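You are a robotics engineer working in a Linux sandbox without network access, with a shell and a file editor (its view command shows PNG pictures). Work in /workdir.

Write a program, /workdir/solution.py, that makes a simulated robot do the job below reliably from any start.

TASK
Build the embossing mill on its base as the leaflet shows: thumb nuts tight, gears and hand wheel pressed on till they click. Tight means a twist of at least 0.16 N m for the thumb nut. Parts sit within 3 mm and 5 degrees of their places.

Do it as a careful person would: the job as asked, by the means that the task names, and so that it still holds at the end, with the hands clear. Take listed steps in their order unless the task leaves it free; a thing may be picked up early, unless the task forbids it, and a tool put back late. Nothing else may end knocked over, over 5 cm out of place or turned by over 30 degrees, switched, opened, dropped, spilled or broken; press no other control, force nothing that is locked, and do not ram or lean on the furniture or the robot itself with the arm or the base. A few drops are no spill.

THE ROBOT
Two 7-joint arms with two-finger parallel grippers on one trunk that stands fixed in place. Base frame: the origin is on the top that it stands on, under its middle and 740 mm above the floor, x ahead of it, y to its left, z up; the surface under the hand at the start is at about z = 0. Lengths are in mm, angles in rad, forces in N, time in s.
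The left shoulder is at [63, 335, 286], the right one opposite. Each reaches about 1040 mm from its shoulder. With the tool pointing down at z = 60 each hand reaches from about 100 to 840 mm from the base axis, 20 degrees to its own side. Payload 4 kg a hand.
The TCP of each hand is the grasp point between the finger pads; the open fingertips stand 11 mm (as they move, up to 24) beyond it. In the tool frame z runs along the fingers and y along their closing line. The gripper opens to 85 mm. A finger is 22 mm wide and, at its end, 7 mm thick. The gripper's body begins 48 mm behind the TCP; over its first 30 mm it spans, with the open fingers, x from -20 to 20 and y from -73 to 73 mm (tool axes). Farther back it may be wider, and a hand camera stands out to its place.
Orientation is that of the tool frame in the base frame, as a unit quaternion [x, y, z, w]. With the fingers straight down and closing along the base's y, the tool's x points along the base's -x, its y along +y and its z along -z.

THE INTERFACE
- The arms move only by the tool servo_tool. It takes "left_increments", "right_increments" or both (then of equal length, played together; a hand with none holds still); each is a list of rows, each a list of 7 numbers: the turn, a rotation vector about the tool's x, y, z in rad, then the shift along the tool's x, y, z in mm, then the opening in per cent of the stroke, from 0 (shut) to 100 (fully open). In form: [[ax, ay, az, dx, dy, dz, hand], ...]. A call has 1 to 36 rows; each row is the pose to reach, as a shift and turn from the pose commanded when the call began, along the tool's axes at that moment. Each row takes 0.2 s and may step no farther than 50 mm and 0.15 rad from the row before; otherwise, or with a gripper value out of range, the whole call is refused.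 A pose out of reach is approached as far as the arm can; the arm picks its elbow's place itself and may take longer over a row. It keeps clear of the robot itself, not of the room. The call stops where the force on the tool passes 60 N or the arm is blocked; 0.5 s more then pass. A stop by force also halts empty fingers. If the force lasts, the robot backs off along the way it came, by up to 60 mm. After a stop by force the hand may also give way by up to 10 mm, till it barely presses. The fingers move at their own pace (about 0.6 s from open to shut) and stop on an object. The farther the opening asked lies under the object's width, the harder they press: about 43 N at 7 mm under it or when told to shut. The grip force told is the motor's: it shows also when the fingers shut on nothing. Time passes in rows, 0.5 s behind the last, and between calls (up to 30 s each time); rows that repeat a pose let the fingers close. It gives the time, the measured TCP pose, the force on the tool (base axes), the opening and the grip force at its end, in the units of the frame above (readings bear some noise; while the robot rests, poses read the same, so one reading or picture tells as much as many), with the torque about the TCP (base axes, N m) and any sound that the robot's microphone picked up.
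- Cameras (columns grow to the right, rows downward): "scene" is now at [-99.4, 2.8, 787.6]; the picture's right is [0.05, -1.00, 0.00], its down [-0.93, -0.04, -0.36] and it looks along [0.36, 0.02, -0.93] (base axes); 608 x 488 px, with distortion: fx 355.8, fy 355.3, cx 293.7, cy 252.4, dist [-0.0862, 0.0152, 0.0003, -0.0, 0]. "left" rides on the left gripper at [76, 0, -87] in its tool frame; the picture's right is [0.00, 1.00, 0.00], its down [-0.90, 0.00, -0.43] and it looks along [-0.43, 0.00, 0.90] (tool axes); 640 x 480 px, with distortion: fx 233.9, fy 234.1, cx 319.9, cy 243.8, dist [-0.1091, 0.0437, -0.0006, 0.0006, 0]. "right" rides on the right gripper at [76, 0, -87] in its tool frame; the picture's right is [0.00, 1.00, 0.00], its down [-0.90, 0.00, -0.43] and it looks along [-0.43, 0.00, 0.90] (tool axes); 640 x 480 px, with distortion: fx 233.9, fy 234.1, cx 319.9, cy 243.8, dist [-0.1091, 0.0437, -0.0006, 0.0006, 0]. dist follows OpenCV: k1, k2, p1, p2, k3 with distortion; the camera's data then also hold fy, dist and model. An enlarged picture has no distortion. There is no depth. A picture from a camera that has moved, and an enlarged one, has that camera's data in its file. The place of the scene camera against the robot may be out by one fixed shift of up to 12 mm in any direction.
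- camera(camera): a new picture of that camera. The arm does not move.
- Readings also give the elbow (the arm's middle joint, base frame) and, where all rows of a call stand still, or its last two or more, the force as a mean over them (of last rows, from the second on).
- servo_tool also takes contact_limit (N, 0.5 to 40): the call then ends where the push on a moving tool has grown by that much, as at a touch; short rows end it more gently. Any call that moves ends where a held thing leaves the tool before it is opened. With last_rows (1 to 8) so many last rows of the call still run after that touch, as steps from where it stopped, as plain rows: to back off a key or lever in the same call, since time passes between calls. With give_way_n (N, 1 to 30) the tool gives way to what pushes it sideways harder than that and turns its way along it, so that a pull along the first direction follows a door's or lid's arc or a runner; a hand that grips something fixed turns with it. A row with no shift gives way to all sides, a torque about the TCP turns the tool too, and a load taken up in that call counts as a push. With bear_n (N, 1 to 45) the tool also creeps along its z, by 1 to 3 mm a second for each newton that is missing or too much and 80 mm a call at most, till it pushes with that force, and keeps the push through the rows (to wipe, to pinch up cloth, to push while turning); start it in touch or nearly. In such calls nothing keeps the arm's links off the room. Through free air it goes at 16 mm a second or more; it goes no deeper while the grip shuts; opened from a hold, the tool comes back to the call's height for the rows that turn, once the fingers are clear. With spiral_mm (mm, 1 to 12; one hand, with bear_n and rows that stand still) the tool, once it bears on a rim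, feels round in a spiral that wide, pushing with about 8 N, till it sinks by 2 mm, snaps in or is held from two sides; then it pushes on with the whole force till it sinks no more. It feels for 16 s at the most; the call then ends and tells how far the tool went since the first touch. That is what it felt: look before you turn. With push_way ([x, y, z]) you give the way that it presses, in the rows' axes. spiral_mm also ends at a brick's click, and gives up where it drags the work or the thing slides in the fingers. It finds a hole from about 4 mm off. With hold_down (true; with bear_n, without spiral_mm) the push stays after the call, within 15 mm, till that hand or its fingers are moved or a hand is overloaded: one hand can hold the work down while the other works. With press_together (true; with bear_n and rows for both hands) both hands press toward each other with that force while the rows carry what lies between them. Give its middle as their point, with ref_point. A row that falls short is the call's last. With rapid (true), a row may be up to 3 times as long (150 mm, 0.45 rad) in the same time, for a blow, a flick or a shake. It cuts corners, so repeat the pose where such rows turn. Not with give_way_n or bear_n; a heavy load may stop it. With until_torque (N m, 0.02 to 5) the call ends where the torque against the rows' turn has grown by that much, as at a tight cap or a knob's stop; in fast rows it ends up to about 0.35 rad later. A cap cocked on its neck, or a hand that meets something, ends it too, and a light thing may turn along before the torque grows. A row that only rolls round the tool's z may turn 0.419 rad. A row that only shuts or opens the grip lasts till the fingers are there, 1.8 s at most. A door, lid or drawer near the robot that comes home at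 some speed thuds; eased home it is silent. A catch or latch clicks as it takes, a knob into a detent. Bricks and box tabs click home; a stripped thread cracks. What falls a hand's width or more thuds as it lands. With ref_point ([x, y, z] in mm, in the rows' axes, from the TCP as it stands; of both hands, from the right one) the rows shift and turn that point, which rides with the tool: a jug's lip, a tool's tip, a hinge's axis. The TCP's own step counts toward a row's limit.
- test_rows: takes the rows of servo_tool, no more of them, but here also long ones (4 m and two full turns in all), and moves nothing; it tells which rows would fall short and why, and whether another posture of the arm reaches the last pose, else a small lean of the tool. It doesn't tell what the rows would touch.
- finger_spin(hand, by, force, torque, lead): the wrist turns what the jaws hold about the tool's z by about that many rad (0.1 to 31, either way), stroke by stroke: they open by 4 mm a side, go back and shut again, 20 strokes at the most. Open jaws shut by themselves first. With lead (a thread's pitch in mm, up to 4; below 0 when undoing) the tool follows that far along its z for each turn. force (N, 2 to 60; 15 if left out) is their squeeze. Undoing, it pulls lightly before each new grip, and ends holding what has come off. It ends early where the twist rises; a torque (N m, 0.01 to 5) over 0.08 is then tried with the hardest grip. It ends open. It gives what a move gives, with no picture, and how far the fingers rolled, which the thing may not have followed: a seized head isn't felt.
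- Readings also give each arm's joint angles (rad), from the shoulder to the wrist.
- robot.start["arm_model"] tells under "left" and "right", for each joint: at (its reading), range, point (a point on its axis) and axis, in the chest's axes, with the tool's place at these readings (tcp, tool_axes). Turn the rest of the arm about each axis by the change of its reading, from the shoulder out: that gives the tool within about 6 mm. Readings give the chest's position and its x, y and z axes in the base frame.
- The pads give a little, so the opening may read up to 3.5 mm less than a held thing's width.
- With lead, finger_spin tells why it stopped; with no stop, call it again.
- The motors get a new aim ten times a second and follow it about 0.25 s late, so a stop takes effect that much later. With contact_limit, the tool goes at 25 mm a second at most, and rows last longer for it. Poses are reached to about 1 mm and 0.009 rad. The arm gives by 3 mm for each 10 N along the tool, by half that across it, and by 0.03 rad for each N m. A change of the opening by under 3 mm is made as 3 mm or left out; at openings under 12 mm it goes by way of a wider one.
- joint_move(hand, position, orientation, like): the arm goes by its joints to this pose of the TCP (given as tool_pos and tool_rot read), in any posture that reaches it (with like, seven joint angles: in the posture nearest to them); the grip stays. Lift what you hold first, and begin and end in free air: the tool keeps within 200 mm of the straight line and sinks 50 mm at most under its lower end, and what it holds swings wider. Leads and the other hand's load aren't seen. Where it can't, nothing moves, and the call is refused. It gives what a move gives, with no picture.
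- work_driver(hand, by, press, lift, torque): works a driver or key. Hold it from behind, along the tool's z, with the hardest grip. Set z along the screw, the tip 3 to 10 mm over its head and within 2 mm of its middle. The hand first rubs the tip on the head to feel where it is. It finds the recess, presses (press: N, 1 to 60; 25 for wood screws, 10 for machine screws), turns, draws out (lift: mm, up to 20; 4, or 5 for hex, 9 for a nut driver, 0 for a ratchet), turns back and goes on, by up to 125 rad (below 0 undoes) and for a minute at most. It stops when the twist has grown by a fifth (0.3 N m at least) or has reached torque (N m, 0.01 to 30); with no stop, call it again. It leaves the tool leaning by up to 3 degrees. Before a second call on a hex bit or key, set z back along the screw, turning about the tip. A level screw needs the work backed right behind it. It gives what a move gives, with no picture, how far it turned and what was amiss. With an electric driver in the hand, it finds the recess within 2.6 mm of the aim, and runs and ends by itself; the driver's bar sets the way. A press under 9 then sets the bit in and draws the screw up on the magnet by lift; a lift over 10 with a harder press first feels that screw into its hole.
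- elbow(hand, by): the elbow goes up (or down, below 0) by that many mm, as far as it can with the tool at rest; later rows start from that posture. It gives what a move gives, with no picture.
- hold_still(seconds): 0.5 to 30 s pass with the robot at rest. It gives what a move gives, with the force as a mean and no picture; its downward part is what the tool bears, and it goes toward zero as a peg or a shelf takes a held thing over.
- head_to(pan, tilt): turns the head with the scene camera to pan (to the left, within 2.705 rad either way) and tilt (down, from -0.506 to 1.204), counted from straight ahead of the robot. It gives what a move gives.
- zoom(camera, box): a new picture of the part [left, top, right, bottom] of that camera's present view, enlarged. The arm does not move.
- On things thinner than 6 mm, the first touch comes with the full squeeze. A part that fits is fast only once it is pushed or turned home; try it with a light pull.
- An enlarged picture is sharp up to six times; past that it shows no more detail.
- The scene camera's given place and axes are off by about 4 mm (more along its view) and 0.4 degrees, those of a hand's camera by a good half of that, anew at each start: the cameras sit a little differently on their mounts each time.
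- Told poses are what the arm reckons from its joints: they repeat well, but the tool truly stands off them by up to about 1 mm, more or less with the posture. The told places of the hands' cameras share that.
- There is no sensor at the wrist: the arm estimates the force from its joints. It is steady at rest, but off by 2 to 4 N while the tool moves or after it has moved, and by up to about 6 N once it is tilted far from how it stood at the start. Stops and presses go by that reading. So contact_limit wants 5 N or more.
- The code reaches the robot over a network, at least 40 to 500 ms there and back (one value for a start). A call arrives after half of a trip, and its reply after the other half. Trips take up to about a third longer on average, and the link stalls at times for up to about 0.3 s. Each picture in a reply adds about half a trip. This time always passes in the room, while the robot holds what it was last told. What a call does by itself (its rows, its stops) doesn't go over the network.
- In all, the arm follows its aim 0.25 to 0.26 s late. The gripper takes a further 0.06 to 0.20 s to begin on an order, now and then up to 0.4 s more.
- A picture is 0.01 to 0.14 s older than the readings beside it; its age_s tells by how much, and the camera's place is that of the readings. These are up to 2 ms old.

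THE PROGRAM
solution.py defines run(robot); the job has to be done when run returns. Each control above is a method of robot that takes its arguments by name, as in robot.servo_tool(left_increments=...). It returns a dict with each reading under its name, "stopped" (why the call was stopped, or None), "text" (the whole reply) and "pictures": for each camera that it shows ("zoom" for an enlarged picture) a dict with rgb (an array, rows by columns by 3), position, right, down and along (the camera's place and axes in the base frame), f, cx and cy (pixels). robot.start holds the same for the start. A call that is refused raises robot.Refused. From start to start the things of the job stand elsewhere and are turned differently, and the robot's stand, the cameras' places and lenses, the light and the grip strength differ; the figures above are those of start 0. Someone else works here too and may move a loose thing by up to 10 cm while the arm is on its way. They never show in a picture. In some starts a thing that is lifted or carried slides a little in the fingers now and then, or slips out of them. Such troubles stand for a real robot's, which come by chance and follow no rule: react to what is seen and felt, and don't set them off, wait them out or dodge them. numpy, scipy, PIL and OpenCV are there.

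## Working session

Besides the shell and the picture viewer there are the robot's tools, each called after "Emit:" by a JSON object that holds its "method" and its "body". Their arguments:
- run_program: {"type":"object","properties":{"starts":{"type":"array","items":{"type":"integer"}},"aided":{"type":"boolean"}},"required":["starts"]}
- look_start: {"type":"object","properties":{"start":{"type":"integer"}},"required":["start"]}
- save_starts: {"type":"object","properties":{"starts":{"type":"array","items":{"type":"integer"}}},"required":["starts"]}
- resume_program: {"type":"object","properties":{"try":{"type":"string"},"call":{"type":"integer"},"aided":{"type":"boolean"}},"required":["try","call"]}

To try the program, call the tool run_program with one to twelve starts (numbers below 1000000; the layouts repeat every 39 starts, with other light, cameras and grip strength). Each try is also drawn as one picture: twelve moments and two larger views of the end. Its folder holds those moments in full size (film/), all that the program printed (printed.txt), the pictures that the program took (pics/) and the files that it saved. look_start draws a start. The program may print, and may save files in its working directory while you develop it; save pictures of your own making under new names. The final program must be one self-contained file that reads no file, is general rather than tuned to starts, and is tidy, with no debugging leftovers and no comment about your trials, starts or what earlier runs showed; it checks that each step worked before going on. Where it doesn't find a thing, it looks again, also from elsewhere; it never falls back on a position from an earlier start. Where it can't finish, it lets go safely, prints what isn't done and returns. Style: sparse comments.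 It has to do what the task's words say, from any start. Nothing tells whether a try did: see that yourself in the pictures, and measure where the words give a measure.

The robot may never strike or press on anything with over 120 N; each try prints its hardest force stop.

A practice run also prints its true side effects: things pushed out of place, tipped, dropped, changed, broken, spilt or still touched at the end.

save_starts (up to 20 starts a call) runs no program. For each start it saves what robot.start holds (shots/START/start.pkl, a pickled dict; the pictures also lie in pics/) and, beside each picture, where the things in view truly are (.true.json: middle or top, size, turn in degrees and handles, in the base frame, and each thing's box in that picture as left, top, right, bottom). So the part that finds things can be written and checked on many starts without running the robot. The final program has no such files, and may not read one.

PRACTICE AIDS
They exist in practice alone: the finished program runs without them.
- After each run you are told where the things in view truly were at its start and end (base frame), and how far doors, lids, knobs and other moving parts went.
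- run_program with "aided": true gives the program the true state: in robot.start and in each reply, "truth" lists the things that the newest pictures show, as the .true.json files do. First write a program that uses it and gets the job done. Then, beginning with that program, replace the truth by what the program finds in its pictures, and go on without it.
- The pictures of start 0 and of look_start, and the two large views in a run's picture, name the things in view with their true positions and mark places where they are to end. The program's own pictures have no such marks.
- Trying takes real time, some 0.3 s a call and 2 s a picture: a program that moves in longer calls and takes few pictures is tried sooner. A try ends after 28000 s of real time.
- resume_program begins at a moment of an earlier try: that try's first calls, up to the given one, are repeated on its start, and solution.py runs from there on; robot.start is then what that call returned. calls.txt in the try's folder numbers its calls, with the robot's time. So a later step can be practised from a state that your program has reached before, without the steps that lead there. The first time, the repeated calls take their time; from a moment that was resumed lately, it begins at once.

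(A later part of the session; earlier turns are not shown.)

```bash
cd /workdir; cat src/90_job.py
```

```text
# ---------------------------------------------------------------- the job

PATIENCE = 2500.0


class Job:
    def __init__(self, robot):
        self.link = Link(robot)
        self.world = World(robot.start['head pan, tilt'][0])
        self.head = Camera(self.link, 'scene')
        self.arms = left, right = [Arm(self.link, side, self.world) for side in ('left', 'right')]
        left.other, right.other = right, left
        self.fresh, self.doubts, self.leads, self.peered, self.deadline = [], [], [], [], 0.0

    def overview(self, points=None, furnished=True):
        blockers = self.world.mast + [body for arm in self.arms for body in arm.bodies()]
        return self.head.view(points, blockers + (self.world.furniture + self.world.built) * furnished)

    def use(self, arm):
        arm.other.park()
        return arm

    def circle(self, arm, offset):
        """Pictures of the bare base from all round."""
        mill = self.world.mill
        bearing = np.arctan2(*(mill[:3, 3] - arm.chain.shoulder)[1::-1]) + pi
        way = 1 if (arm.q[6] * arm.chain.sign[6] > 0) else -1
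        for yaw, tilt, distance in ((-2.3, 0, 330), (-0.8, 0.3, 270), (0.8, -0.2, 290), (2.3, 0.15, 260)):
            try:
                arm.travel(arm.viewpoint(carry(mill, 40 * Z), upright(bearing + way * yaw + offset, tilt), distance))
            except Trouble:
                continue
            yield arm.look(carry(mill, BASE.shape.corners * 1.1), mill=False)

    def calibrate(self, arm):
        """Fits the hand camera's true seat, and the base, to that hand's pictures."""
        views = []
        for offset in (0.0, 0.4, -0.4):
            views += self.circle(arm, offset)
            found = hand_eye(views, self.world.mill)
            if found:
                arm.camera.correction, self.world.mill = found
                for view in views:
                    view.pose = view.told @ arm.camera.correction
                return views
        raise Trouble(f'the base does not fit the pictures of the {arm.side} hand')

    def find_base(self):
        """The base as the head or else a hand sees it."""
        for look, points in itertools.product([self.overview] + [arm.look for arm in self.arms], (None, round_about(300 * X, 330))):
            pose = self.world.base_shown(look(points, False))
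            if pose is not None:
                return pose
        raise Trouble('the base is not to be seen')

    def prepare(self):
        world = self.world
        world.mill = self.find_base()
        close = self.overview(carry(world.mill, BASE.shape.corners * 1.3), False)
        world.mill = seen = fit_pose([close], BASE.shape, world.mill, [4, 4, 4, 0.005, 0.005, 0.02], [4, 3, 2, 1.5])
        world.face_triangle([close])
        world.find_room(self.overview(furnished=False))
        for arm in reversed(self.arms):
            world.face_triangle(self.calibrate(self.use(arm)))
        self.arms[0].park()
        seen = min((seen @ T for T in HALF_TURN), key=lambda T: norm(rotvec(inv(T) @ world.mill)))
        self.head.correction = inv(close.told) @ world.mill @ inv(seen) @ close.told
        world.find_room(self.overview(furnished=False))
        self.survey()
        rollers = [t.pose for t in world.things if t.kind in (PLAIN_ROLLER, PATTERNED_ROLLER)]
        if len(rollers) == 2 and norm(rollers[0][:3, 3] - rollers[1][:3, 3]) < 90:
            middle = (rollers[0][:2, 3] + rollers[1][:2, 3]) / 2
            world.furniture.append((CRADLE, frame(rollers[0][:3, :3], (*middle, 0))))

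    def survey(self):
        world = self.world
        (front, right), (back, left) = world.bench
        patches = [carry(world.mill, (x, y, 0)) for x in spaced(front, back, 400) for y in spaced(right, left, 400)]
        views = [self.overview(round_about(p, 270)) for p in patches]
        world.update(views, world.mill[:3, 3], 1000)
        return views

    def inspect(self, arm, place, radius):
        view = arm.look(round_about(place, radius))
        self.fresh = self.world.update([view], place, radius)
        return view

    def scan(self, place, kind):
        """Brings a hand over the place and looks for parts that lie any way; returns its widest view, if it got there."""
        self.world.upset.add(kind)
        if arm := self.peer(place):
            view, views = self.inspect(arm, place, 230), arm.look_round(round_about(place, 170))
            if len(views) > 2:
                self.fresh += self.world.trace(views, kind, place, 200)
            return view

    def revisit(self, thing):
        self.world.forget(thing)
        self.scan(thing.middle, thing.kind)

    def confirm(self, arm, thing):
        """Looks for a thing from where the hand is: at its place, then round about and lying otherwise, then from farther off."""
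        def others(least):
            return sum(t.score > least for t in self.world.known(thing.kind) if t is not thing)

        known, well_seen = others(0), others(WELL_SEEN)
        self.inspect(arm, thing.middle, 120)
        if others(WELL_SEEN) <= well_seen:
            self.world.upset.add(thing.kind)
            self.inspect(arm, thing.middle, 230)
        self.world.forget(thing)
        if others(0) <= known and not any(t.kind is thing.kind and norm(t.middle - thing.middle) < 30 for t in self.fresh):
            self.revisit(thing)

    def cheapest(self, things, *target):
        best = None
        for thorough in (False, True):
            for arm, thing in itertools.product(sorted(self.arms, key=lambda a: a.parked), sorted(things, key=lambda t: t not in self.fresh)):
                # Parts close to the mill go first, since they get harder to reach as it grows.
                aside = np.clip(distances(thing.points, self.world.built[:1], 50).min(), 10, 50) / 25
                extra = 0.6 * arm.parked + 1.2 * (arm.parked or thing not in self.fresh) + 2 * max(1.3 - thing.score, 0) + aside
                plan = Planner(arm, thing, thorough).plan(*target, bound=best.cost - extra if best else np.inf)
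                best = plan._replace(cost=plan.cost + extra) if plan else best
            if best:
                return best

    def seating(self, things, seats):
        kind = things[0].kind
        return self.cheapest(things, [self.world.mill @ seat for seat in seats], kind.twins, kind.entry, kind.drop)

    def laying(self, thing, rest, places):
        return self.cheapest([thing], places, thing.kind.laid(rest), 20, 0)

    def discomfort(self, spots, thing):
        """How ill places on the bench suit the hands for taking the thing from there."""
        obstacles = self.world.obstacles(thing) + [arm.chain.column() for arm in self.arms]
        low, high = (distances(spots * (1, 1, 0) + z * Z, obstacles, 250) - thing.kind.shape.radius for z in (10, 100))
        near, far = np.sort([norm(spots[:, :2] - arm.chain.shoulder[:2], axis=1) for arm in self.arms], 0)
        cost = np.maximum(70 - low, 0) / 10 + np.maximum(150 - high, 0) / 40 + np.maximum(np.abs(near - 420) - 100, 0) / 25
        return cost + np.clip(far - 560, 0, 150) / 300 + 100 * ~self.world.over_bench(spots, 90)

    def clearings(self, thing):
        """Two open places on the bench, handy for the arms, as frames turned all round."""
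        spots = np.array([(x, y, 0) for x in range(150, 600, 25) for y in range(-500, 501, 25)], float)
        way = norm((spots - thing.middle)[:, :2], axis=1)
        cost = self.discomfort(spots, thing) + way / 400 + (way < 40)
        first = spots[cost.argmin()]
        second = spots[np.argmin(cost + 100 * (norm(spots - first, axis=1) < 150))]
        return [shift(spot) @ T for spot in (first, second) for T in rolls(Z, 8)]

    def leads_on(self, plan, seats):
        """Whether the thing, laid as planned, could be brought to a seat or turned nearer to upright."""
        thing, pose = plan.thing, plan.thing.pose
        thing.pose = plan.seat @ plan.twin
        rest = thing.kind.rest_of(thing.pose)
        onward = self.seating([thing], seats) or (rest and self.laying(thing, min(rest - 1, 1), self.clearings(thing)))
        thing.pose = pose
        return bool(onward)

    def regrasp(self, thing, seats):
        now = thing.kind.rest_of(thing.pose)
        for rest in sorted({0, min(now, 1), now}):
            places = self.clearings(thing)
            while len(places) > 10 and (plan := self.laying(thing, rest, places)):
                if self.leads_on(plan, seats):
                    return plan
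                places = [place for place in places if place is not plan.seat]

    def hemmed_in(self, kind):
        """The parts of a kind that lie so near the mill that no hand could take them once the steps before theirs are done."""
        world, now = self.world, self.world.things
        earlier = dict(itertools.takewhile(lambda step: step[0] is not kind, STEPS))
        near = [t for t in world.known(kind) if distances(t.points, world.built[:1], 80).min() < 80]
        world.things = [t for t in now if t.kind not in earlier] + [Thing(k, world.mill @ seat) for k in earlier for seat in earlier[k]]
        planners = {thing: [Planner(arm, thing) for arm in self.arms] for thing in near}
        world.things = now
        return [t for t in near if all(p.pick(grasp)[0] == np.inf for grasp in grasps(kind, t.pose, False) for p in planners[t])]

    def choose(self, kind, seats):
        """A plan that brings a part of this kind to one of the seats or, failing that, to a better place on the bench."""
        if not seats:
            return next(filter(None, (self.laying(thing, 0, self.clearings(thing)) for thing in self.hemmed_in(kind))), None), None
        things = sorted(self.world.known(kind), key=lambda t: t not in self.fresh)
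        plan = self.seating(things, seats)
        if plan:
            return plan, min(seats, key=lambda s: norm(self.world.mill @ s - plan.seat))
        return next(filter(None, (self.regrasp(thing, seats) for thing in things)), None), None

    def shove(self, thing):
        """Pushes a thing that no hand can take to a more open place."""
        moves = np.array([length * T[:3, 0] for length in (40, 80, 120) for T in rolls(Z, 16)])
        planners = [Planner(arm, thing) for arm in self.arms]
        for move in moves[np.argsort(self.discomfort(thing.middle + moves, thing) + norm(moves, axis=1) / 200)]:
            sweeps = [sweep for planner in planners for sweep in planner.sweeps(unit(move), norm(move))]
            for _, arm, start, end in sorted(sweeps, key=lambda s: s[0])[:2]:
                try:
                    self.use(arm).travel(shift(0, 0, LOOK_HEIGHT) @ start, [start, end], 0)
                except Trouble:
                    continue
                if arm.straight(start, contact_limit=9):
                    arm.straight(end, contact_limit=15)
                    thing.pose = shift((arm.tool - start)[:3, 3]) @ thing.pose
                arm.straight(*[shift(h * Z - 4 * unit(move)) @ arm.tool for h in (1, LOOK_HEIGHT)])
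                return self.revisit(thing)
        self.revisit(thing)
        raise Trouble(f'no hand can take the {thing.kind.name}')

    def promising(self, kind):
        """The parts that are known, but for unclear ones to which a search has led before."""
        return [t for t in self.world.known(kind) if t.score > WELL_SEEN or all(norm(t.middle - lead) > 30 for lead in self.leads)]

    def search(self, kind, last_seen, count=1):
        """Looks for a missing part from the head, then with the hands: on the mill, where the head cannot see, everywhere."""
        world = self.world
        world.upset.add(kind)
        for arm in self.arms:
            arm.park()
        spots = world.spots(35, 30)
        spots = spots[distances(spots, world.furniture + world.mast + [a.chain.column() for a in self.arms] + world.built[:1], 20) > 15]
        before, shown = world.known(kind), np.any([view.shows(spots) for view in self.survey()], 0)
        for thing in world.known(kind):
            if all(norm(t.middle - thing.middle) > 15 for t in before):
                self.revisit(thing)
        if len(self.promising(kind)) < count:
            self.scan(carry(world.mill, 70 * Z), kind)
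        near, likely = norm(spots[:, None] - spots, axis=2), np.exp(-norm(spots - last_seen, axis=1) / 200)
        for unseen in ((near[~shown] < 45).any(0) | (likely > 0.4), np.ones(len(spots), bool)):
            while unseen.any() and len(self.promising(kind)) < count:
                best = np.argmax(unseen * ((near < 130) @ (unseen * likely)))
                if view := self.scan(spots[best], kind):
                    unseen &= ~(view.shows(spots) & (near[best] < 150))
                unseen &= near[best] > 60
        if not world.known(kind):
            raise Hopeless(f'no {kind.name} is to be found')
        if promising := self.promising(kind):
            world.things = [t for t in world.things if t in promising or t not in world.known(kind)]
        self.leads += [t.middle for t in world.known(kind)]

    def peer(self, place):
        """Brings a hand's camera to where it sees the place, and has not looked from yet; returns that arm, if there is one."""
        blockers = self.world.mast + self.world.furniture + self.world.built + [arm.chain.column() for arm in self.arms]
        around, found = round_about(place, 35), []
        for arm, tilt, yaw in itertools.product(self.arms, (0, -0.3, -0.6), spaced(-pi, pi, 0.7)):
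            pose = arm.viewpoint(place, upright(yaw, tilt), 320)
            costs = arm.options(pose, [], arm.obstacles(whole=False))[1]
            eye = carry(pose, arm.camera.mount[:3, 3])
            hidden = np.any([shape.hides(carry(inv(T), around), carry(inv(T), eye), 0) for shape, T in blockers], 0).mean()
            if len(costs) and hidden < 0.7 and arm.room([shift(0, 0, h) @ pose for h in range(0, 120, 30)], 85) > 20:
                again = sum(apart(T, pose) < 50 and angle(T, pose) < 0.8 for T in self.peered)
                found.append((costs.min() + 4 * hidden - tilt + 0.6 * (arm.parked + again) + 0.15 * angle(arm.tool, pose), arm, pose))
        for _, arm, pose in sorted(found, key=lambda f: f[0])[:5]:
            try:
                self.use(arm).travel(pose, opening=85)
                self.peered.append(pose)
                return arm
            except Trouble:
                continue

    def approach(self, kind, seats):
        """Brings a hand over a part and looks at it from close by; returns the plan for it, and its seat."""
        self.fresh, last_seen = [], self.world.mill[:3, 3]
        for looks in range(10):
            if self.link.readings['time_s'] > self.deadline:
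                raise Hopeless(f'the {kind.name} takes too long')
            if seats and not self.world.known(kind):
                self.search(kind, last_seen)
            plan, seat = self.choose(kind, seats)
            if plan is None and not seats:
                return None, None
            if plan is None:
                thing = min(self.world.known(kind), key=lambda t: t not in self.fresh)
                (self.shove if thing in self.fresh else self.revisit)(thing)
                continue
            arm, above, last_seen = plan.arm, shift(0, 0, LOOK_HEIGHT) @ plan.pick, plan.thing.middle
            if plan.thing in self.fresh and apart(arm.tool, above) < 50 and angle(arm.tool, above) < 0.4:
                return plan, seat
            try:
                self.use(arm).travel(above, [plan.pick], plan.opening)
            except Trouble as trouble:
                print(f'{trouble}; trying another way')
                arm.setbacks.append(plan.pick)
                continue
            if plan.thing in self.fresh and looks > 2:
                return plan, seat
            self.confirm(arm, plan.thing)
        raise (Trouble if seats else Hopeless)(f'the {kind.name} cannot be approached')

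    def take(self, plan):
        arm, thing, pick = plan.arm, plan.thing, plan.pick
        above = shift(0, 0, LOOK_HEIGHT) @ pick
        over = thing.kind.height(thing.pose) + 8 - carry(pick, hand_shape(round(plan.opening)).corners)[:, 2].min()
        aside = apart(arm.tool, above) > 4 or angle(arm.tool, above) > 0.05
        arm.straight(*[above] * bool(aside), shift(0, 0, over) @ pick, opening=plan.opening)
        if not arm.straight(pick, contact_limit=9):
            raise Trouble(f'something is in the way of the fingers at the {thing.kind.name}')
        arm.grip(max(plan.grasp.width - 11, 0))
        if abs(arm.gap - plan.grasp.width + 1) > 3.5:
            raise Trouble(f'the fingers did not close on the {thing.kind.name}')
        arm.load, arm.held = thing, inv(plan.grasp.pose)
        if arm.sight_load() < 0.4 and not arm.setbacks:
            arm.load = None
            raise Trouble(f'the {thing.kind.name} is not where the fingers expected it')

    def set_down(self, plan):
        arm, place = plan.arm, plan.seat @ plan.twin
        arm.travel(shift(0, 0, 30) @ place @ inv(arm.held), [place @ inv(arm.held)])
        arm.sight_load()
        arm.straight(shift(0, 0, 10) @ place @ inv(arm.held))
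        arm.straight(shift(0, 0, -1.5) @ place @ inv(arm.held), step=2, contact_limit=6)
        arm.let_go(70 * Z)

    def unload(self, arm):
        """Puts what the hand holds back on the bench."""
        thing = arm.load
        if thing.points[:, 2].min() < 10 and thing.overlap(self.world.built) < 0:
            return arm.let_go(70 * Z)
        arm.sight_load()
        kind, grasp, planner = thing.kind, Grasp(0, inv(arm.held), arm.gap), Planner(arm, thing)
        for rest in sorted(range(len(kind.rests)), key=lambda i: (i > 0, i != kind.rest_of(thing.pose))):
            cost, *where = planner.placing(grasp, planner.places(grasp, self.clearings(thing), kind.laid(rest), 6), 20, 6)
            if cost < np.inf:
                return self.set_down(Plan(cost, arm, thing, grasp, None, None, *where))
        raise Trouble(f'there is no place to put the {kind.name} down')

    def recover(self, plan):
        """Frees the hand after a mishap and looks where the part now is."""
        arm, thing = plan.arm, plan.thing
        if arm.load:
            self.unload(arm)
        elif arm.room([arm.tool], arm.gap) < TRAVEL_ROOM or arm.tool[2, 3] < 90:
            arm.grip(max(arm.opening, plan.opening))
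            arm.straight(shift(0, 0, 70) @ arm.tool, contact_limit=20)
        count = len([t for t in self.world.known(thing.kind) if t is not thing]) + 1
        thing.pose = shift(0, 0, 15 - thing.middle[2]) @ thing.pose
        self.revisit(thing)
        if len(self.world.known(thing.kind)) < count:
            self.search(thing.kind, thing.middle, count)

    def fit(self, kind, seats):
        """Brings one part of the kind onto one of the seats, and tells whether it sits right; without seats, only makes room."""
        plan, self.leads, self.peered, self.deadline = None, [], [], self.link.readings['time_s'] + PATIENCE
        for arm in self.arms:
            arm.setbacks = []
        for _ in range(16):
            try:
                if plan:
                    self.recover(plan)
                    plan = None
                plan, seat = self.approach(kind, seats)
                if plan is None:
                    return True
                self.take(plan)
                if seat is not None:
                    return FITTINGS.get(kind, Fitting)(plan, seat).run()
                self.set_down(plan)
                plan = None
            except Trouble as trouble:
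                print(f'{trouble}; trying again')
                if plan and plan.thing.seat is not None:
                    return False
                if plan and not isinstance(trouble, Slipped):
                    plan.arm.setbacks.append(plan.seat @ plan.twin @ plan.grasp.pose if plan.arm.load else plan.pick)
        raise Hopeless(f'the {kind.name} could not be fitted')

    def open_seats(self, seats):
        return [s for s in seats if not any(t.seat is s for t in self.world.things)]

    def make_way(self):
        for kind, _ in STEPS[1:]:
            with contextlib.suppress(Hopeless):
                self.fit(kind, [])

    def build(self):
        self.prepare()
        self.make_way()
        for kind, seats in STEPS:
            for _ in seats:
                if not self.fit(kind, self.open_seats(seats)):
                    self.doubts.append(kind.name)

    def clear_hands(self):
        for arm in self.arms:
            try:
                if arm.load:
                    self.unload(arm)
                arm.park()
            except Trouble as trouble:
                print(trouble)


def run(robot):
    job = Job(robot)
    try:
        job.build()
    except (Trouble, Hopeless) as trouble:
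        print(f'Stopped: {trouble}.')
    job.clear_hands()
    missing = [f'{len(job.open_seats(seats))} x {kind.name}' for kind, seats in STEPS if job.open_seats(seats)]
    for heading, names in (('Not fitted', missing), ('Not found to be fully home', job.doubts)):
        if names:
            print(f'{heading}: {", ".join(names)}.')
    if not missing and not job.doubts:
        print('The mill is built.')
```

```bash
cd /workdir; cat src/60_world.py src/80_plan.py
```

```text
# ---------------------------------------------------------------- what stands where

WELL_SEEN = 1.15


class Thing:
    def __init__(self, kind, pose, eye=None):
        self.kind, self.pose, self.eye = kind, pose, eye
        self.seat, self.score, self.sure = None, 0.0, 5.0

    @property
    def body(self):
        return self.kind.shape, self.pose

    @property
    def middle(self):
        return carry(self.pose, self.kind.shape.mid)

    @property
    def points(self):
        return carry(self.pose, self.kind.shape.skin)

    def surround(self, scale):
        return self.middle + scale * (carry(self.pose, self.kind.shape.corners) - self.middle)

    def overlap(self, bodies):
        return -distances(np.vstack([self.points, self.middle]), bodies, 1).min()

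    def same_as(self, other):
        return np.abs(distances(self.points[::7], [other.body], 9)).mean() < 1.5

    def in_line_with(self, other):
        """The share of this thing's picture that the other one covers, in front of it or behind."""
        beyond = self.eye + 2 * (self.points[::5] - self.eye)
        return other.kind.shape.hides(carry(inv(other.pose), beyond), carry(inv(other.pose), self.eye), 0).mean()

    def orient(self, views, earlier, upset=True):
        """Of the poses that look alike but for the part's mark, takes the one in which that shows, and showed earlier."""
        mark = self.kind.mark
        poses = [T for T in self.pose @ mark.mistakes if upset or not self.kind.rest_of(T)] if mark else []
        if len(poses) > 1:
            votes = [sum(mark.shown(view, T) for view in views) +
                     sum(t.sure for t in earlier if (T[:3, :3] @ mark.axis) @ t.pose[:3, :3] @ mark.axis > 0.7) for T in poses]
            votes[0] += 0.2
            self.pose, self.sure = poses[int(np.argmax(votes))], min(np.ptp(sorted(votes)[-2:]), 6)


def lying(views, kind, pose, spread, others=()):
    """The pose of a thing on the bench, moved onto its edges."""
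    reaches = [r for r in (6, 4, 2.5) if r <= spread] + [2, 1.5, 1, 0.7]
    return fit_pose(views, kind.shape, pose, [spread, spread, 0.6, 0.003, 0.003, 0.15], reaches, others=others)


def leaning(views, kind, pose):
    """The same for a thing that may be tilted or propped up."""
    pose = fit_pose(views, kind.shape, pose, [3, 3, 4, 0.1, 0.1, 0.1], [5, 4, 3, 2.5, 2, 1.5, 1, 0.7])
    sunk = -carry(pose, kind.shape.corners)[:, 2].min()
    return lying(views, kind, shift(0, 0, sunk) @ pose, 2) if sunk > 2 else pose


def base_in(view, guess):
    """The base's pose by one view alone, and how well it fits; the search widens while that is poor."""
    found = []
    for radius, count in ((0, 1), (7, 4), (14, 8), (22, 12)):
        for T in rolls(Z, count):
            pose = fit_pose([view], BASE.shape, guess @ shift(radius * T[:3, 0]), [10, 10, 4, 0.008, 0.008, 0.02], [9, 7, 5, 4, 3, 2, 1.5, 1, 0.6])
            found.append((edge_score(view, BASE.shape, pose)[0], pose))
        score, pose = max(found, key=lambda f: f[0])
        if radius and score > 0.55:
            break
    return score, pose


def hand_eye(views, mill):
    """The correction of the camera's seat and the base's pose that bring the views to agree, if three of them do."""
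    start = shift(*mill[:2, 3], 0) @ turn(Z * rotvec(mill)[2])
    sigma = np.array([12, 12, 0.4, 0.001, 0.001, 0.03, 3, 3, 4, 0.006, 0.006, 0.006])

    def expected(view, x):
        return view.told @ inv(nudge(x[6:])) @ inv(view.told) @ start @ nudge(x[:6])

    def miss(view, pose, x):
        local, change = carry(inv(view.told) @ pose, 40 * Z), inv(view.told) @ pose @ inv(expected(view, x)) @ view.told
        return np.r_[(carry(change, local) - local) / (0.6, 0.6, 0.8), rotvec(change) / 0.002]

    seen = [(view, *base_in(view, start)) for view in views]
    good = [(view, pose) for view, score, pose in seen if score > max(0.45, 0.8 * max(s[1] for s in seen))]
    x = sigma * least_squares(lambda u: np.concatenate([u] + [miss(*g, u * sigma) for g in good]), 0 * sigma, loss='soft_l1', f_scale=2).x
    if sum(np.abs(miss(*g, x)).max() < 4 for g in good) >= 3:
        return nudge(x[6:]), start @ nudge(x[:6])


class World:
    def __init__(self, pan):
        self.mast, self.room, self.furniture, self.things, self.memory, self.upset = mast(pan), [], [], [], [], set()
        self.mill, self.bench = np.eye(4), np.array([[0, -420], [580, 420]])

    def over_bench(self, points, margin=0.0):
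        local = carry(inv(self.mill), points)[..., :2]
        return ((local > self.bench[0] + margin) & (local < self.bench[1] - margin)).all(-1)

    @property
    def loose(self):
        return [t for t in self.things if t.seat is None]

    @property
    def built(self):
        return [(BASE.shape, self.mill)] + [t.body for t in self.things if t.seat is not None]

    @property
    def fixed(self):
        return self.furniture + self.mast[:1] + self.built

    def spots(self, step, margin):
        return carry(self.mill, [(x, y, 10) for x in spaced(*self.bench[:, 0] + (margin, -margin), step)
                                 for y in spaced(*self.bench[:, 1] + (margin, -margin), step)])

    def known(self, kind):
        return [t for t in self.loose if t.kind is kind]

    def forget(self, thing):
        self.things = [t for t in self.things if t is not thing]

    def wanted(self, kind):
        return sum(len(seats) for k, seats in STEPS if k is kind) - sum(t.kind is kind and t.seat is not None for t in self.things)

    def obstacles(self, but=None):
        return self.room + self.mast + self.furniture + [(BASE.shape, self.mill)] + [t.body for t in self.things if t is not but]

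    def base_shown(self, view):
        colours = Colours(view, self.over_bench)
        found = []
        for _, pose in colours.matches(BASE, np.eye(4), 300 * X, 500)[:4]:
            pose = fit_pose([view], BASE.shape, pose, [8, 8, 8, 0.005, 0.005, 0.1], [8, 6, 4, 3, 2])
            found.append((colours.score(BASE, pose)[0] + 2 * edge_score(view, BASE.shape, pose)[0], pose))
        score, pose = max(found, key=lambda f: f[0], default=(0, None))
        return pose if score > 1.7 else None

    def face_triangle(self, views):
        patch = (TRIANGLE + TRIANGLE.mean(0)) / 2
        redness = [max(shades(v.sample(v.project(carry(self.mill @ T, patch))[None]))[..., 1].mean() for v in views) for T in HALF_TURN]
        self.mill = self.mill @ HALF_TURN[int(np.argmax(redness))]

    def find_room(self, view):
        """The bench's edges, the walls behind it and beside the gears, and the leaflet that leans behind the mill."""
        self.bench = np.array([[-500, -900], [700, 900]])
        known = Colours(view, self.over_bench).free(0)
        bare = Colours(view, functools.partial(self.over_bench, margin=330)).fits['bench'] * known
        blue = cv2.erode(np.uint8(bare > 0.8), np.ones((3, 3), np.uint8))
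        _, labels, stats, _ = cv2.connectedComponentsWithStats(blue)
        rows, columns = np.nonzero(np.isin(labels, 1 + np.flatnonzero(stats[1:, 4] > 0.15 * stats[1:, 4].max())))
        spots = carry(inv(self.mill), view.ground(np.c_[columns, rows], self.mill[2, 3]))[:, :2]
        (front, right), (back, left) = np.percentile(spots, [0.15, 99.85], axis=0) + [[-5], [5]]
        # Glare can bleach the end that no wall shades.
        self.set_room(np.array([[front, right], [back, max(left, -right - 10)]]))
        rim = np.array([(0, y, 0) for y in spaced(-205, 205, 10)] + [(0, y, z) for y in (-210, 210) for z in spaced(5, 125, 6)])
        out = np.where(rim[:, 2:] == 0, -Z, np.sign(rim[:, 1:2]) * Y)
        bare += 0.5 * (1 - known)

        def contrast(T):
            pixels = np.float32(view.project(carry(T, [rim + 6 * out, rim - 6 * out])))
            return np.subtract(*cv2.remap(bare, pixels, None, cv2.INTER_LINEAR).mean(1))

        places = [self.mill @ shift(x, y, 0) @ turn(Y * pi / 6) for x in range(200, 320, 4) for y in range(-160, 161, 4)]
        self.furniture = [(LEAFLET, max(places, key=contrast))]

    def set_room(self, bench):
        self.bench = (front, right), (back, left) = bench
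        walls = [((back, back + 500), 2000, 2000), (2000, (right - 500, right), 2000)]
        next_bench = [((200, back), (left + 40, 2000), (0, 290)), ((front, back), (left + 20, 2000), (0, 60))]
        self.room = [(block(*bounds), self.mill) for bounds in walls + next_bench]

    def guesses(self, colours, kind, near, reach):
        """Poses worth a closer fit."""
        return [pose for pose in self.placings(colours, kind, near, reach) if norm((carry(pose, kind.shape.mid) - near)[:2]) < reach
                and np.greater(colours.score(kind, pose), (0.15, 0.3)).all()]

    def placings(self, colours, kind, near, reach):
        """Where the part's colour shows, and where it was before; a kind that has been upset may lie any way up."""
        ways = None if kind in self.upset else 1
        for rest, level in itertools.product(kind.rests[:ways], kind.levels[:ways]):
            for _, pose in colours.matches(kind, shift(0, 0, level) @ rest, near, reach)[:self.wanted(kind) + 2]:
                middle = shift(carry(pose, kind.shape.mid))
                yield from [middle @ T @ inv(middle) @ pose for T in HALF_TURN] if kind.rest_of(rest) else [pose @ T for T in kind.lookalikes]
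        for thing in self.known(kind):
            errors = np.array(kind.levels) - carry(thing.pose, kind.shape.corners)[:, 2].min()
            yield from (shift(0, 0, min(errors, key=abs) * (np.abs(errors).min() < 3)) @ thing.pose @ T for T in kind.lookalikes)

    def appraise(self, colours, views, kind, pose):
        """The thing at this pose, if it is clear enough; less will do where more than one viewpoint agrees."""
        thing = Thing(kind, kind.righted(pose), views[0].eye)
        earlier = [t for t in self.memory if t.kind is kind and norm(t.middle - thing.middle) < 0.35 * kind.shape.radius]
        thing.orient(views, earlier[-1:], kind in self.upset)
        pose = thing.pose
        (colour, share), edges = colours.score(kind, pose), np.mean([edge_score(view, *thing.body)[0] for view in views])
        lowest, upended = thing.points[:, 2].min(), kind.rest_of(pose) > 0
        flat = max((rest @ T)[2, :3] @ pose[2, :3] for rest in kind.rests for T in kind.twins) > 0.9998 and lowest < kind.levels[0] + 4
        thing.score = (colour + edges) * min(1, 0.4 + 0.7 * share) - 0.12 * (not flat) / len(views) - 0.03 * upended + 0.05 * min(lowest + 1, 0)
        if min(colour, edges) < 0.3 or lowest < -4 or thing.overlap(self.fixed) > 4.4:
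            return None
        if len(views) > 1:
            return thing if edges > 0.42 else None
        if any(thing.same_as(t) and norm(t.eye - thing.eye) > 30 for t in self.known(kind)):
            return thing if thing.score > 0.7 else None
        return thing if thing.score > (1.1 if upended or not flat else 0.85) and lowest < kind.levels[0] + 4 else None

    def candidates(self, colours, near, reach):
        views = [colours.view]
        for kind in (k for k, _ in STEPS if self.wanted(k)):
            for guess in self.guesses(colours, kind, near, reach):
                pose = lying(views, kind, guess, 4)
                yield self.appraise(colours, views, kind, pose)
                if kind in self.upset and reach < 300:
                    yield self.appraise(colours, views, kind, leaning(views, kind, pose))

    def accept(self, found, stale):
        """Takes in the best of the things that were found, as far as they go together."""
        seen = []
        for thing in sorted(filter(None, found), key=lambda t: -t.score):
            room = sum(t.kind is thing.kind for t in seen) < self.wanted(thing.kind)
            if room and thing.overlap([t.body for t in seen]) < 3 and all(thing.in_line_with(t) < 0.6 for t in seen):
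                seen.append(thing)
        keep = [t for t in self.things if t.seat is not None or (t not in stale and t.overlap([s.body for s in seen]) < 3)]
        self.things, self.memory = keep + seen, self.memory + seen
        return seen

    def update(self, views, near, reach):
        """Takes in the loose things that the views show within reach of a place."""
        found, stale = [], []
        for view in views:
            colours = Colours(view, functools.partial(self.over_bench, margin=8))
            found += self.candidates(colours, near, reach)
            stale += [t for t in self.loose if norm((t.middle - near)[:2]) < reach - 10 and colours.score(t.kind, t.pose)[1] > 0.7]
        return self.accept(found, stale)

    def trace(self, views, kind, near, reach):
        """Takes in the things of a kind, however they lean or perch, from views that were taken side by side."""
        view, colours = views[0], Colours(views[0], self.over_bench)
        clear = [t for t in self.loose if t.kind is not kind and t.score > WELL_SEEN]
        others = [t.body for t in clear] + self.fixed + view.blockers
        points, pixels = relief(views)
        coloured = cv2.dilate(colours.fits[kind.colour], np.ones((5, 5)))[pixels[:, 1], pixels[:, 0]] > 0.5
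        points = points[coloured & (points[:, 2] > 5) & self.over_bench(points)]
        points = points[distances(points, others, 4) > 3.5]
        guesses = self.guesses(colours, kind, near, reach)
        starts = [shift(unit(view.eye - pose[:3, 3]) * 8) @ pose for pose in guesses]
        for cluster, middle in itertools.islice(clusters(points, kind.shape.radius), self.wanted(kind) + 2):
            tried = []
            for pose in wrap(kind.shape, cluster, middle - 5 * Z):
                thing = Thing(kind, pose)
                if len(tried) < 8 and thing.points[:, 2].min() > -7 and not any(map(thing.same_as, tried)) and thing.overlap(others) < 9:
                    tried.append(thing)
            starts += [t.pose @ T for t in tried for T in kind.lookalikes[:1 if kind.round else 2]]
        poses = [lying(views, kind, pose, 4) for pose in guesses] + [leaning(views, kind, pose) for pose in starts]
        found = [t for t in (self.appraise(colours, views, kind, pose) for pose in poses) if t and t.overlap(others) < 6]
        found = [t for t in found if t.score > WELL_SEEN or all(t.in_line_with(other) < 0.6 for other in clear)]
        return self.accept(found, [t for t in self.known(kind) if any(t.in_line_with(other) > 0.3 for other in found)])


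# ---------------------------------------------------------------- choosing a grasp

TILTS = np.radians([0, 10, -10, 20, -20, 29, -29, 37, -37, 45, -45, 53, -53])
SLIDES, BITES = np.array([0, 3, -3, 6, -6, 9, -9, 15, -15, 22, -22, 30, -30.0]), np.array([19, 14, 10, 6, 2.5])
LOOK_HEIGHT, HOVER, LINK_SPARE = 85.0, 18.0, 4.0
Grasp = collections.namedtuple('Grasp', 'cost pose width')
Plan = collections.namedtuple('Plan', 'cost arm thing grasp pick opening seat twin release')


def grasps(kind, pose, thorough):
    """Tool poses, in the part's own frame, that take it from above as it lies; the soundest first."""
    found, back, centre = [], inv(pose), carry(pose, kind.shape.mid)
    floor = max(0.0, carry(pose, kind.shape.corners)[:, 2].min()) + (1.5 if thorough else kind.bare)
    for pinch in kind.pinches:
        axis, points = pose[:3, :3] @ pinch.axis, carry(pose, pinch.points)
        if abs(axis[2]) > 0.35:
            continue
        middle, full = points.mean(0), None
        for tilt, y in itertools.product(TILTS, (axis, -axis)):
            z = unit(y * y[2] - Z)
            R = np.c_[np.cross(y, z), y, z] @ turn(Y * tilt)[:3, :3]
            u, _, w = ((points - middle) @ R).T
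            under = np.abs(u - SLIDES[:, None]) < 10.6
            first = np.where(under, w, 1e3).min(1)
            lowest = middle[2] + SLIDES * R[2, 0] - 11 * abs(R[2, 0]) - (pinch.width / 2 + 14) * abs(R[2, 1]) - floor
            depth = np.minimum(first[:, None] + BITES, lowest[:, None] / -R[2, 2])
            held = under[:, None] & (w < depth[..., None])
            count = held.sum(-1)
            full = full or count[0, 2]
            mean_u, mean_w = (held @ v / np.maximum(count, 1) for v in (u, w))
            lever = (middle + mean_u[..., None] * R[:, 0] + mean_w[..., None] * R[:, 2] - centre) @ np.cross(y, z)
            cost = abs(tilt) + 1.5 * abs(axis[2]) + np.abs(lever) / 12 + np.abs(mean_u - SLIDES[:, None]) / 20
            cost += np.maximum(8 - (depth - mean_w), 0) / 8 + 1.5 * np.maximum(1 - count / max(full, 1), 0)
            cost[(count < 0.3 * max(full, 1)) | (depth - mean_w < 1.8) | (np.diff(depth, prepend=np.inf) == 0)] = np.inf
            for i, j in np.argwhere(cost < min(cost.min() + 2.5 - 3 * min(abs(tilt), 0.7) + 9 * thorough, 9)):
                tool = frame(R, middle + SLIDES[i] * R[:, 0] + (depth[i, j] - fingertip(pinch.width)) * R[:, 2])
                found.append(Grasp(cost[i, j], back @ tool, pinch.width))
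    return sorted(found, key=lambda g: g.cost)


class Planner:
    """Weighs ways for one arm to bring one thing to one of several places."""

    def __init__(self, arm, thing, thorough=False):
        self.arm, self.thing, self.kind, self.thorough, self.known = arm, thing, thing.kind, thorough, {}
        self.obstacles = arm.obstacles(but=thing, whole=False)
        self.solid = self.obstacles + [arm.chain.column()]

    def remembered(self, function, pose, grain, *more):
        key = function.__name__, np.round(pose[:3] / (0.02, 0.02, 0.02, grain) + 0.013).astype(int).tobytes(), *more
            self.known[key] = function(pose, *more)

    def strain(self, pose, way):
        """The least cost of a posture that brings the tool down to the pose, the last stretch along the way."""
        before = shift(way) @ pose
        costs = self.arm.options(raised(before, 120 if self.thorough else 200), [before, pose], self.obstacles, LINK_SPARE)[1]
        setbacks = sum(apart(T, pose) < 40 and angle(T, pose) < 0.5 for T in self.arm.setbacks)
        return costs.min(initial=np.inf) + 1.5 * setbacks if setbacks < 3 else np.inf

    def room(self, poses, gap, more=()):
        room, lowest = sweep_room(hand_shape(round(gap)).skin, poses, self.solid + list(more), 8)
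        return room if lowest > 0.5 else -1

    def pick(self, grasp):
        """The cost of taking the thing so, and the opening to come with."""
        tool = self.thing.pose @ grasp.pose
        cost = self.remembered(self.strain, tool, 25, (0, 0, LOOK_HEIGHT))
        best = np.inf, None
        if cost == np.inf or hand_shape(round(grasp.width), True).distance(carry(inv(tool), self.thing.points)).min() < -2:
            return best
        for spare in (16, 8, 5) if self.thorough else (16, 8):
            gap = min(grasp.width + spare, 85)
            room = self.room([tool], gap)
            if room > 1.5 and self.room([shift(0, 0, h) @ tool for h in (0, 5, 10, 18)], gap, [self.thing.body]) > 1.5:
                room = min(room, self.room([shift(0, 0, h) @ tool for h in (10, 22, 36, 55, 80, 110)], gap))
                if room > 1.5:
                    best = min(best, (cost + 0.2 * max(6 - room, 0) + (16 - spare) / 20, gap), key=lambda b: b[0])
                if room >= 6:
                    break
        return best

    def place(self, tool, width, axis, entry, drop):
        """The cost of leaving the thing with this pose of the tool, and how far short of it the fingers have to let go."""
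        axis, gap = np.array(axis), width + RELEASE_SPARE
        strain = self.remembered(self.strain, tool, 25, tuple(np.round(axis * (entry + HOVER)))) if tool[2, 2] < 0.05 else np.inf
        if strain == np.inf or self.room([shift(axis * drop) @ tool], gap) < 1:
            return np.inf, None
        release = 0.0
        while (room := self.room([shift(axis * release) @ tool], gap)) < 1:
            release = min(drop, release + max(1.2 - room, 0.7))
        way = [shift(axis * h) @ tool for h in np.r_[np.arange(release + 8, entry, 16), entry + HOVER]]
        if self.room(way + [shift(0, 0, h) @ way[-1] for h in (25, 60, 110)], gap) < 1:
            return np.inf, None
        return strain + 0.06 * release + 0.1 * max(3 - room, 0), release

    def places(self, grasp, seats, twins, drop):
        """(cost, seat, twin) wherever the hand would come from above and keep off the bench; the cheapest first."""
        tools = (np.array(seats)[:, None] @ np.array(twins) @ grasp.pose).reshape(-1, 4, 4)
        lowest = tools[:, 2, 3] + (tools[:, 2, :3] @ hand_shape(round(grasp.width + RELEASE_SPARE)).corners.T).min(1) + drop
        costs = 0.3 * np.abs(tools[:, 2, 1]) + 0.03 * angle(tools, self.thing.pose @ grasp.pose)
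        fit = np.flatnonzero((tools[:, 2, 2] < 0.05) & (np.abs(tools[:, 2, 1]) < 0.75) & (lowest > 0.5))
        return [(costs[i], seats[i // len(twins)], twins[i % len(twins)]) for i in sorted(fit, key=costs.take)]

    def placing(self, grasp, places, entry, drop):
        """The cheapest (cost, seat, twin, release) for a grasp."""
        best = np.inf, None, None, None
        for least, seat, twin in places:
            if least < best[0] - 0.2:
                cost, release = self.remembered(self.place, seat @ twin @ grasp.pose, 0.7, grasp.width, tuple(np.round(seat[:3, 2], 3)), entry, drop)
                best = min(best, (cost + least, seat, twin, release), key=lambda b: b[0])
        return best

    def reachable(self, plan, entry):
        coming = Router(self.arm, plan.opening, self.obstacles + [self.thing.body])
        going = Router(self.arm, plan.grasp.width, self.obstacles, (self.kind.shape, inv(plan.grasp.pose)))
        over, down = (plan.seat @ shift(0, 0, h) @ plan.twin @ plan.grasp.pose for h in (entry + HOVER, plan.release))
        return coming.landings(shift(0, 0, LOOK_HEIGHT) @ plan.pick, [plan.pick], LINK_SPARE) and going.landings(over, [down], LINK_SPARE)

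    def plan(self, seats, twins, entry, drop, bound=np.inf):
        best, now, enough = None, self.arm.tool, np.inf
        for grasp in grasps(self.kind, self.thing.pose, self.thorough):
            if grasp.cost >= min(bound, enough):
                break
            tool = self.thing.pose @ grasp.pose
            cost = grasp.cost + 0.1 * angle(now, tool) * (not self.arm.parked)
            places = self.places(grasp, seats, twins, drop)
            if not places or cost + self.remembered(self.strain, tool, 25, (0, 0, LOOK_HEIGHT)) >= bound:
                continue
            if self.room([tool], min(grasp.width + 6, 85)) < 1:
                continue
            there, *where = self.placing(grasp, places, entry, drop)
            here, opening = self.pick(grasp) if cost + there < bound else (np.inf, None)
            plan = Plan(cost + there + here, self.arm, self.thing, grasp, tool, opening, *where)
            if plan.cost < bound and self.reachable(plan, entry):
                best, bound, enough = plan, plan.cost, min(enough, grasp.cost + 0.5)
        return best

    def sweeps(self, way, length):
        """(cost, arm, start, end) for the shut fingertips to come down behind the thing and push it along the way."""
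        points, middle = self.thing.points, self.thing.middle
        tight = min(distances(points, self.solid, 3).min(), 0) - 1
        if distances(points + np.arange(10, length + 1, 10)[:, None, None] * way, self.solid, 3).min() < tight:
            return
        rear = ((points - middle) @ way)[np.abs((points - middle) @ np.cross(Z, way)) < 16].min()
        for standoff, roll, tilt in itertools.product((16, 26), rolls(Z, 4), (0, 0.5, -0.5)):
            tips = (middle + (rear - standoff) * way) * (1, 1, 0) + Z * (max(points[:, 2].min(), 0) + 3 + 11 * abs(tilt))
            start = shift(tips) @ roll @ upright(np.arctan2(way[1], way[0]), tilt) @ shift(0, 0, -fingertip(0))
            end = shift(way * (length + standoff - 10)) @ start
            down, up = ([shift(0, 0, h) @ T for h in (0, 10, 22, 36, 55, 80, 110)] for T in (start, end))
            if self.room(down, 0, [self.thing.body]) > 1.5 and self.room(line(start, end, step=10) + up, 0) > 1.5:
                costs = self.arm.options(shift(0, 0, LOOK_HEIGHT) @ start, [start, end], self.obstacles, LINK_SPARE)[1]
                yield from ((cost + abs(tilt) + self.arm.parked, self.arm, start, end) for cost in np.sort(costs)[:1])
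```

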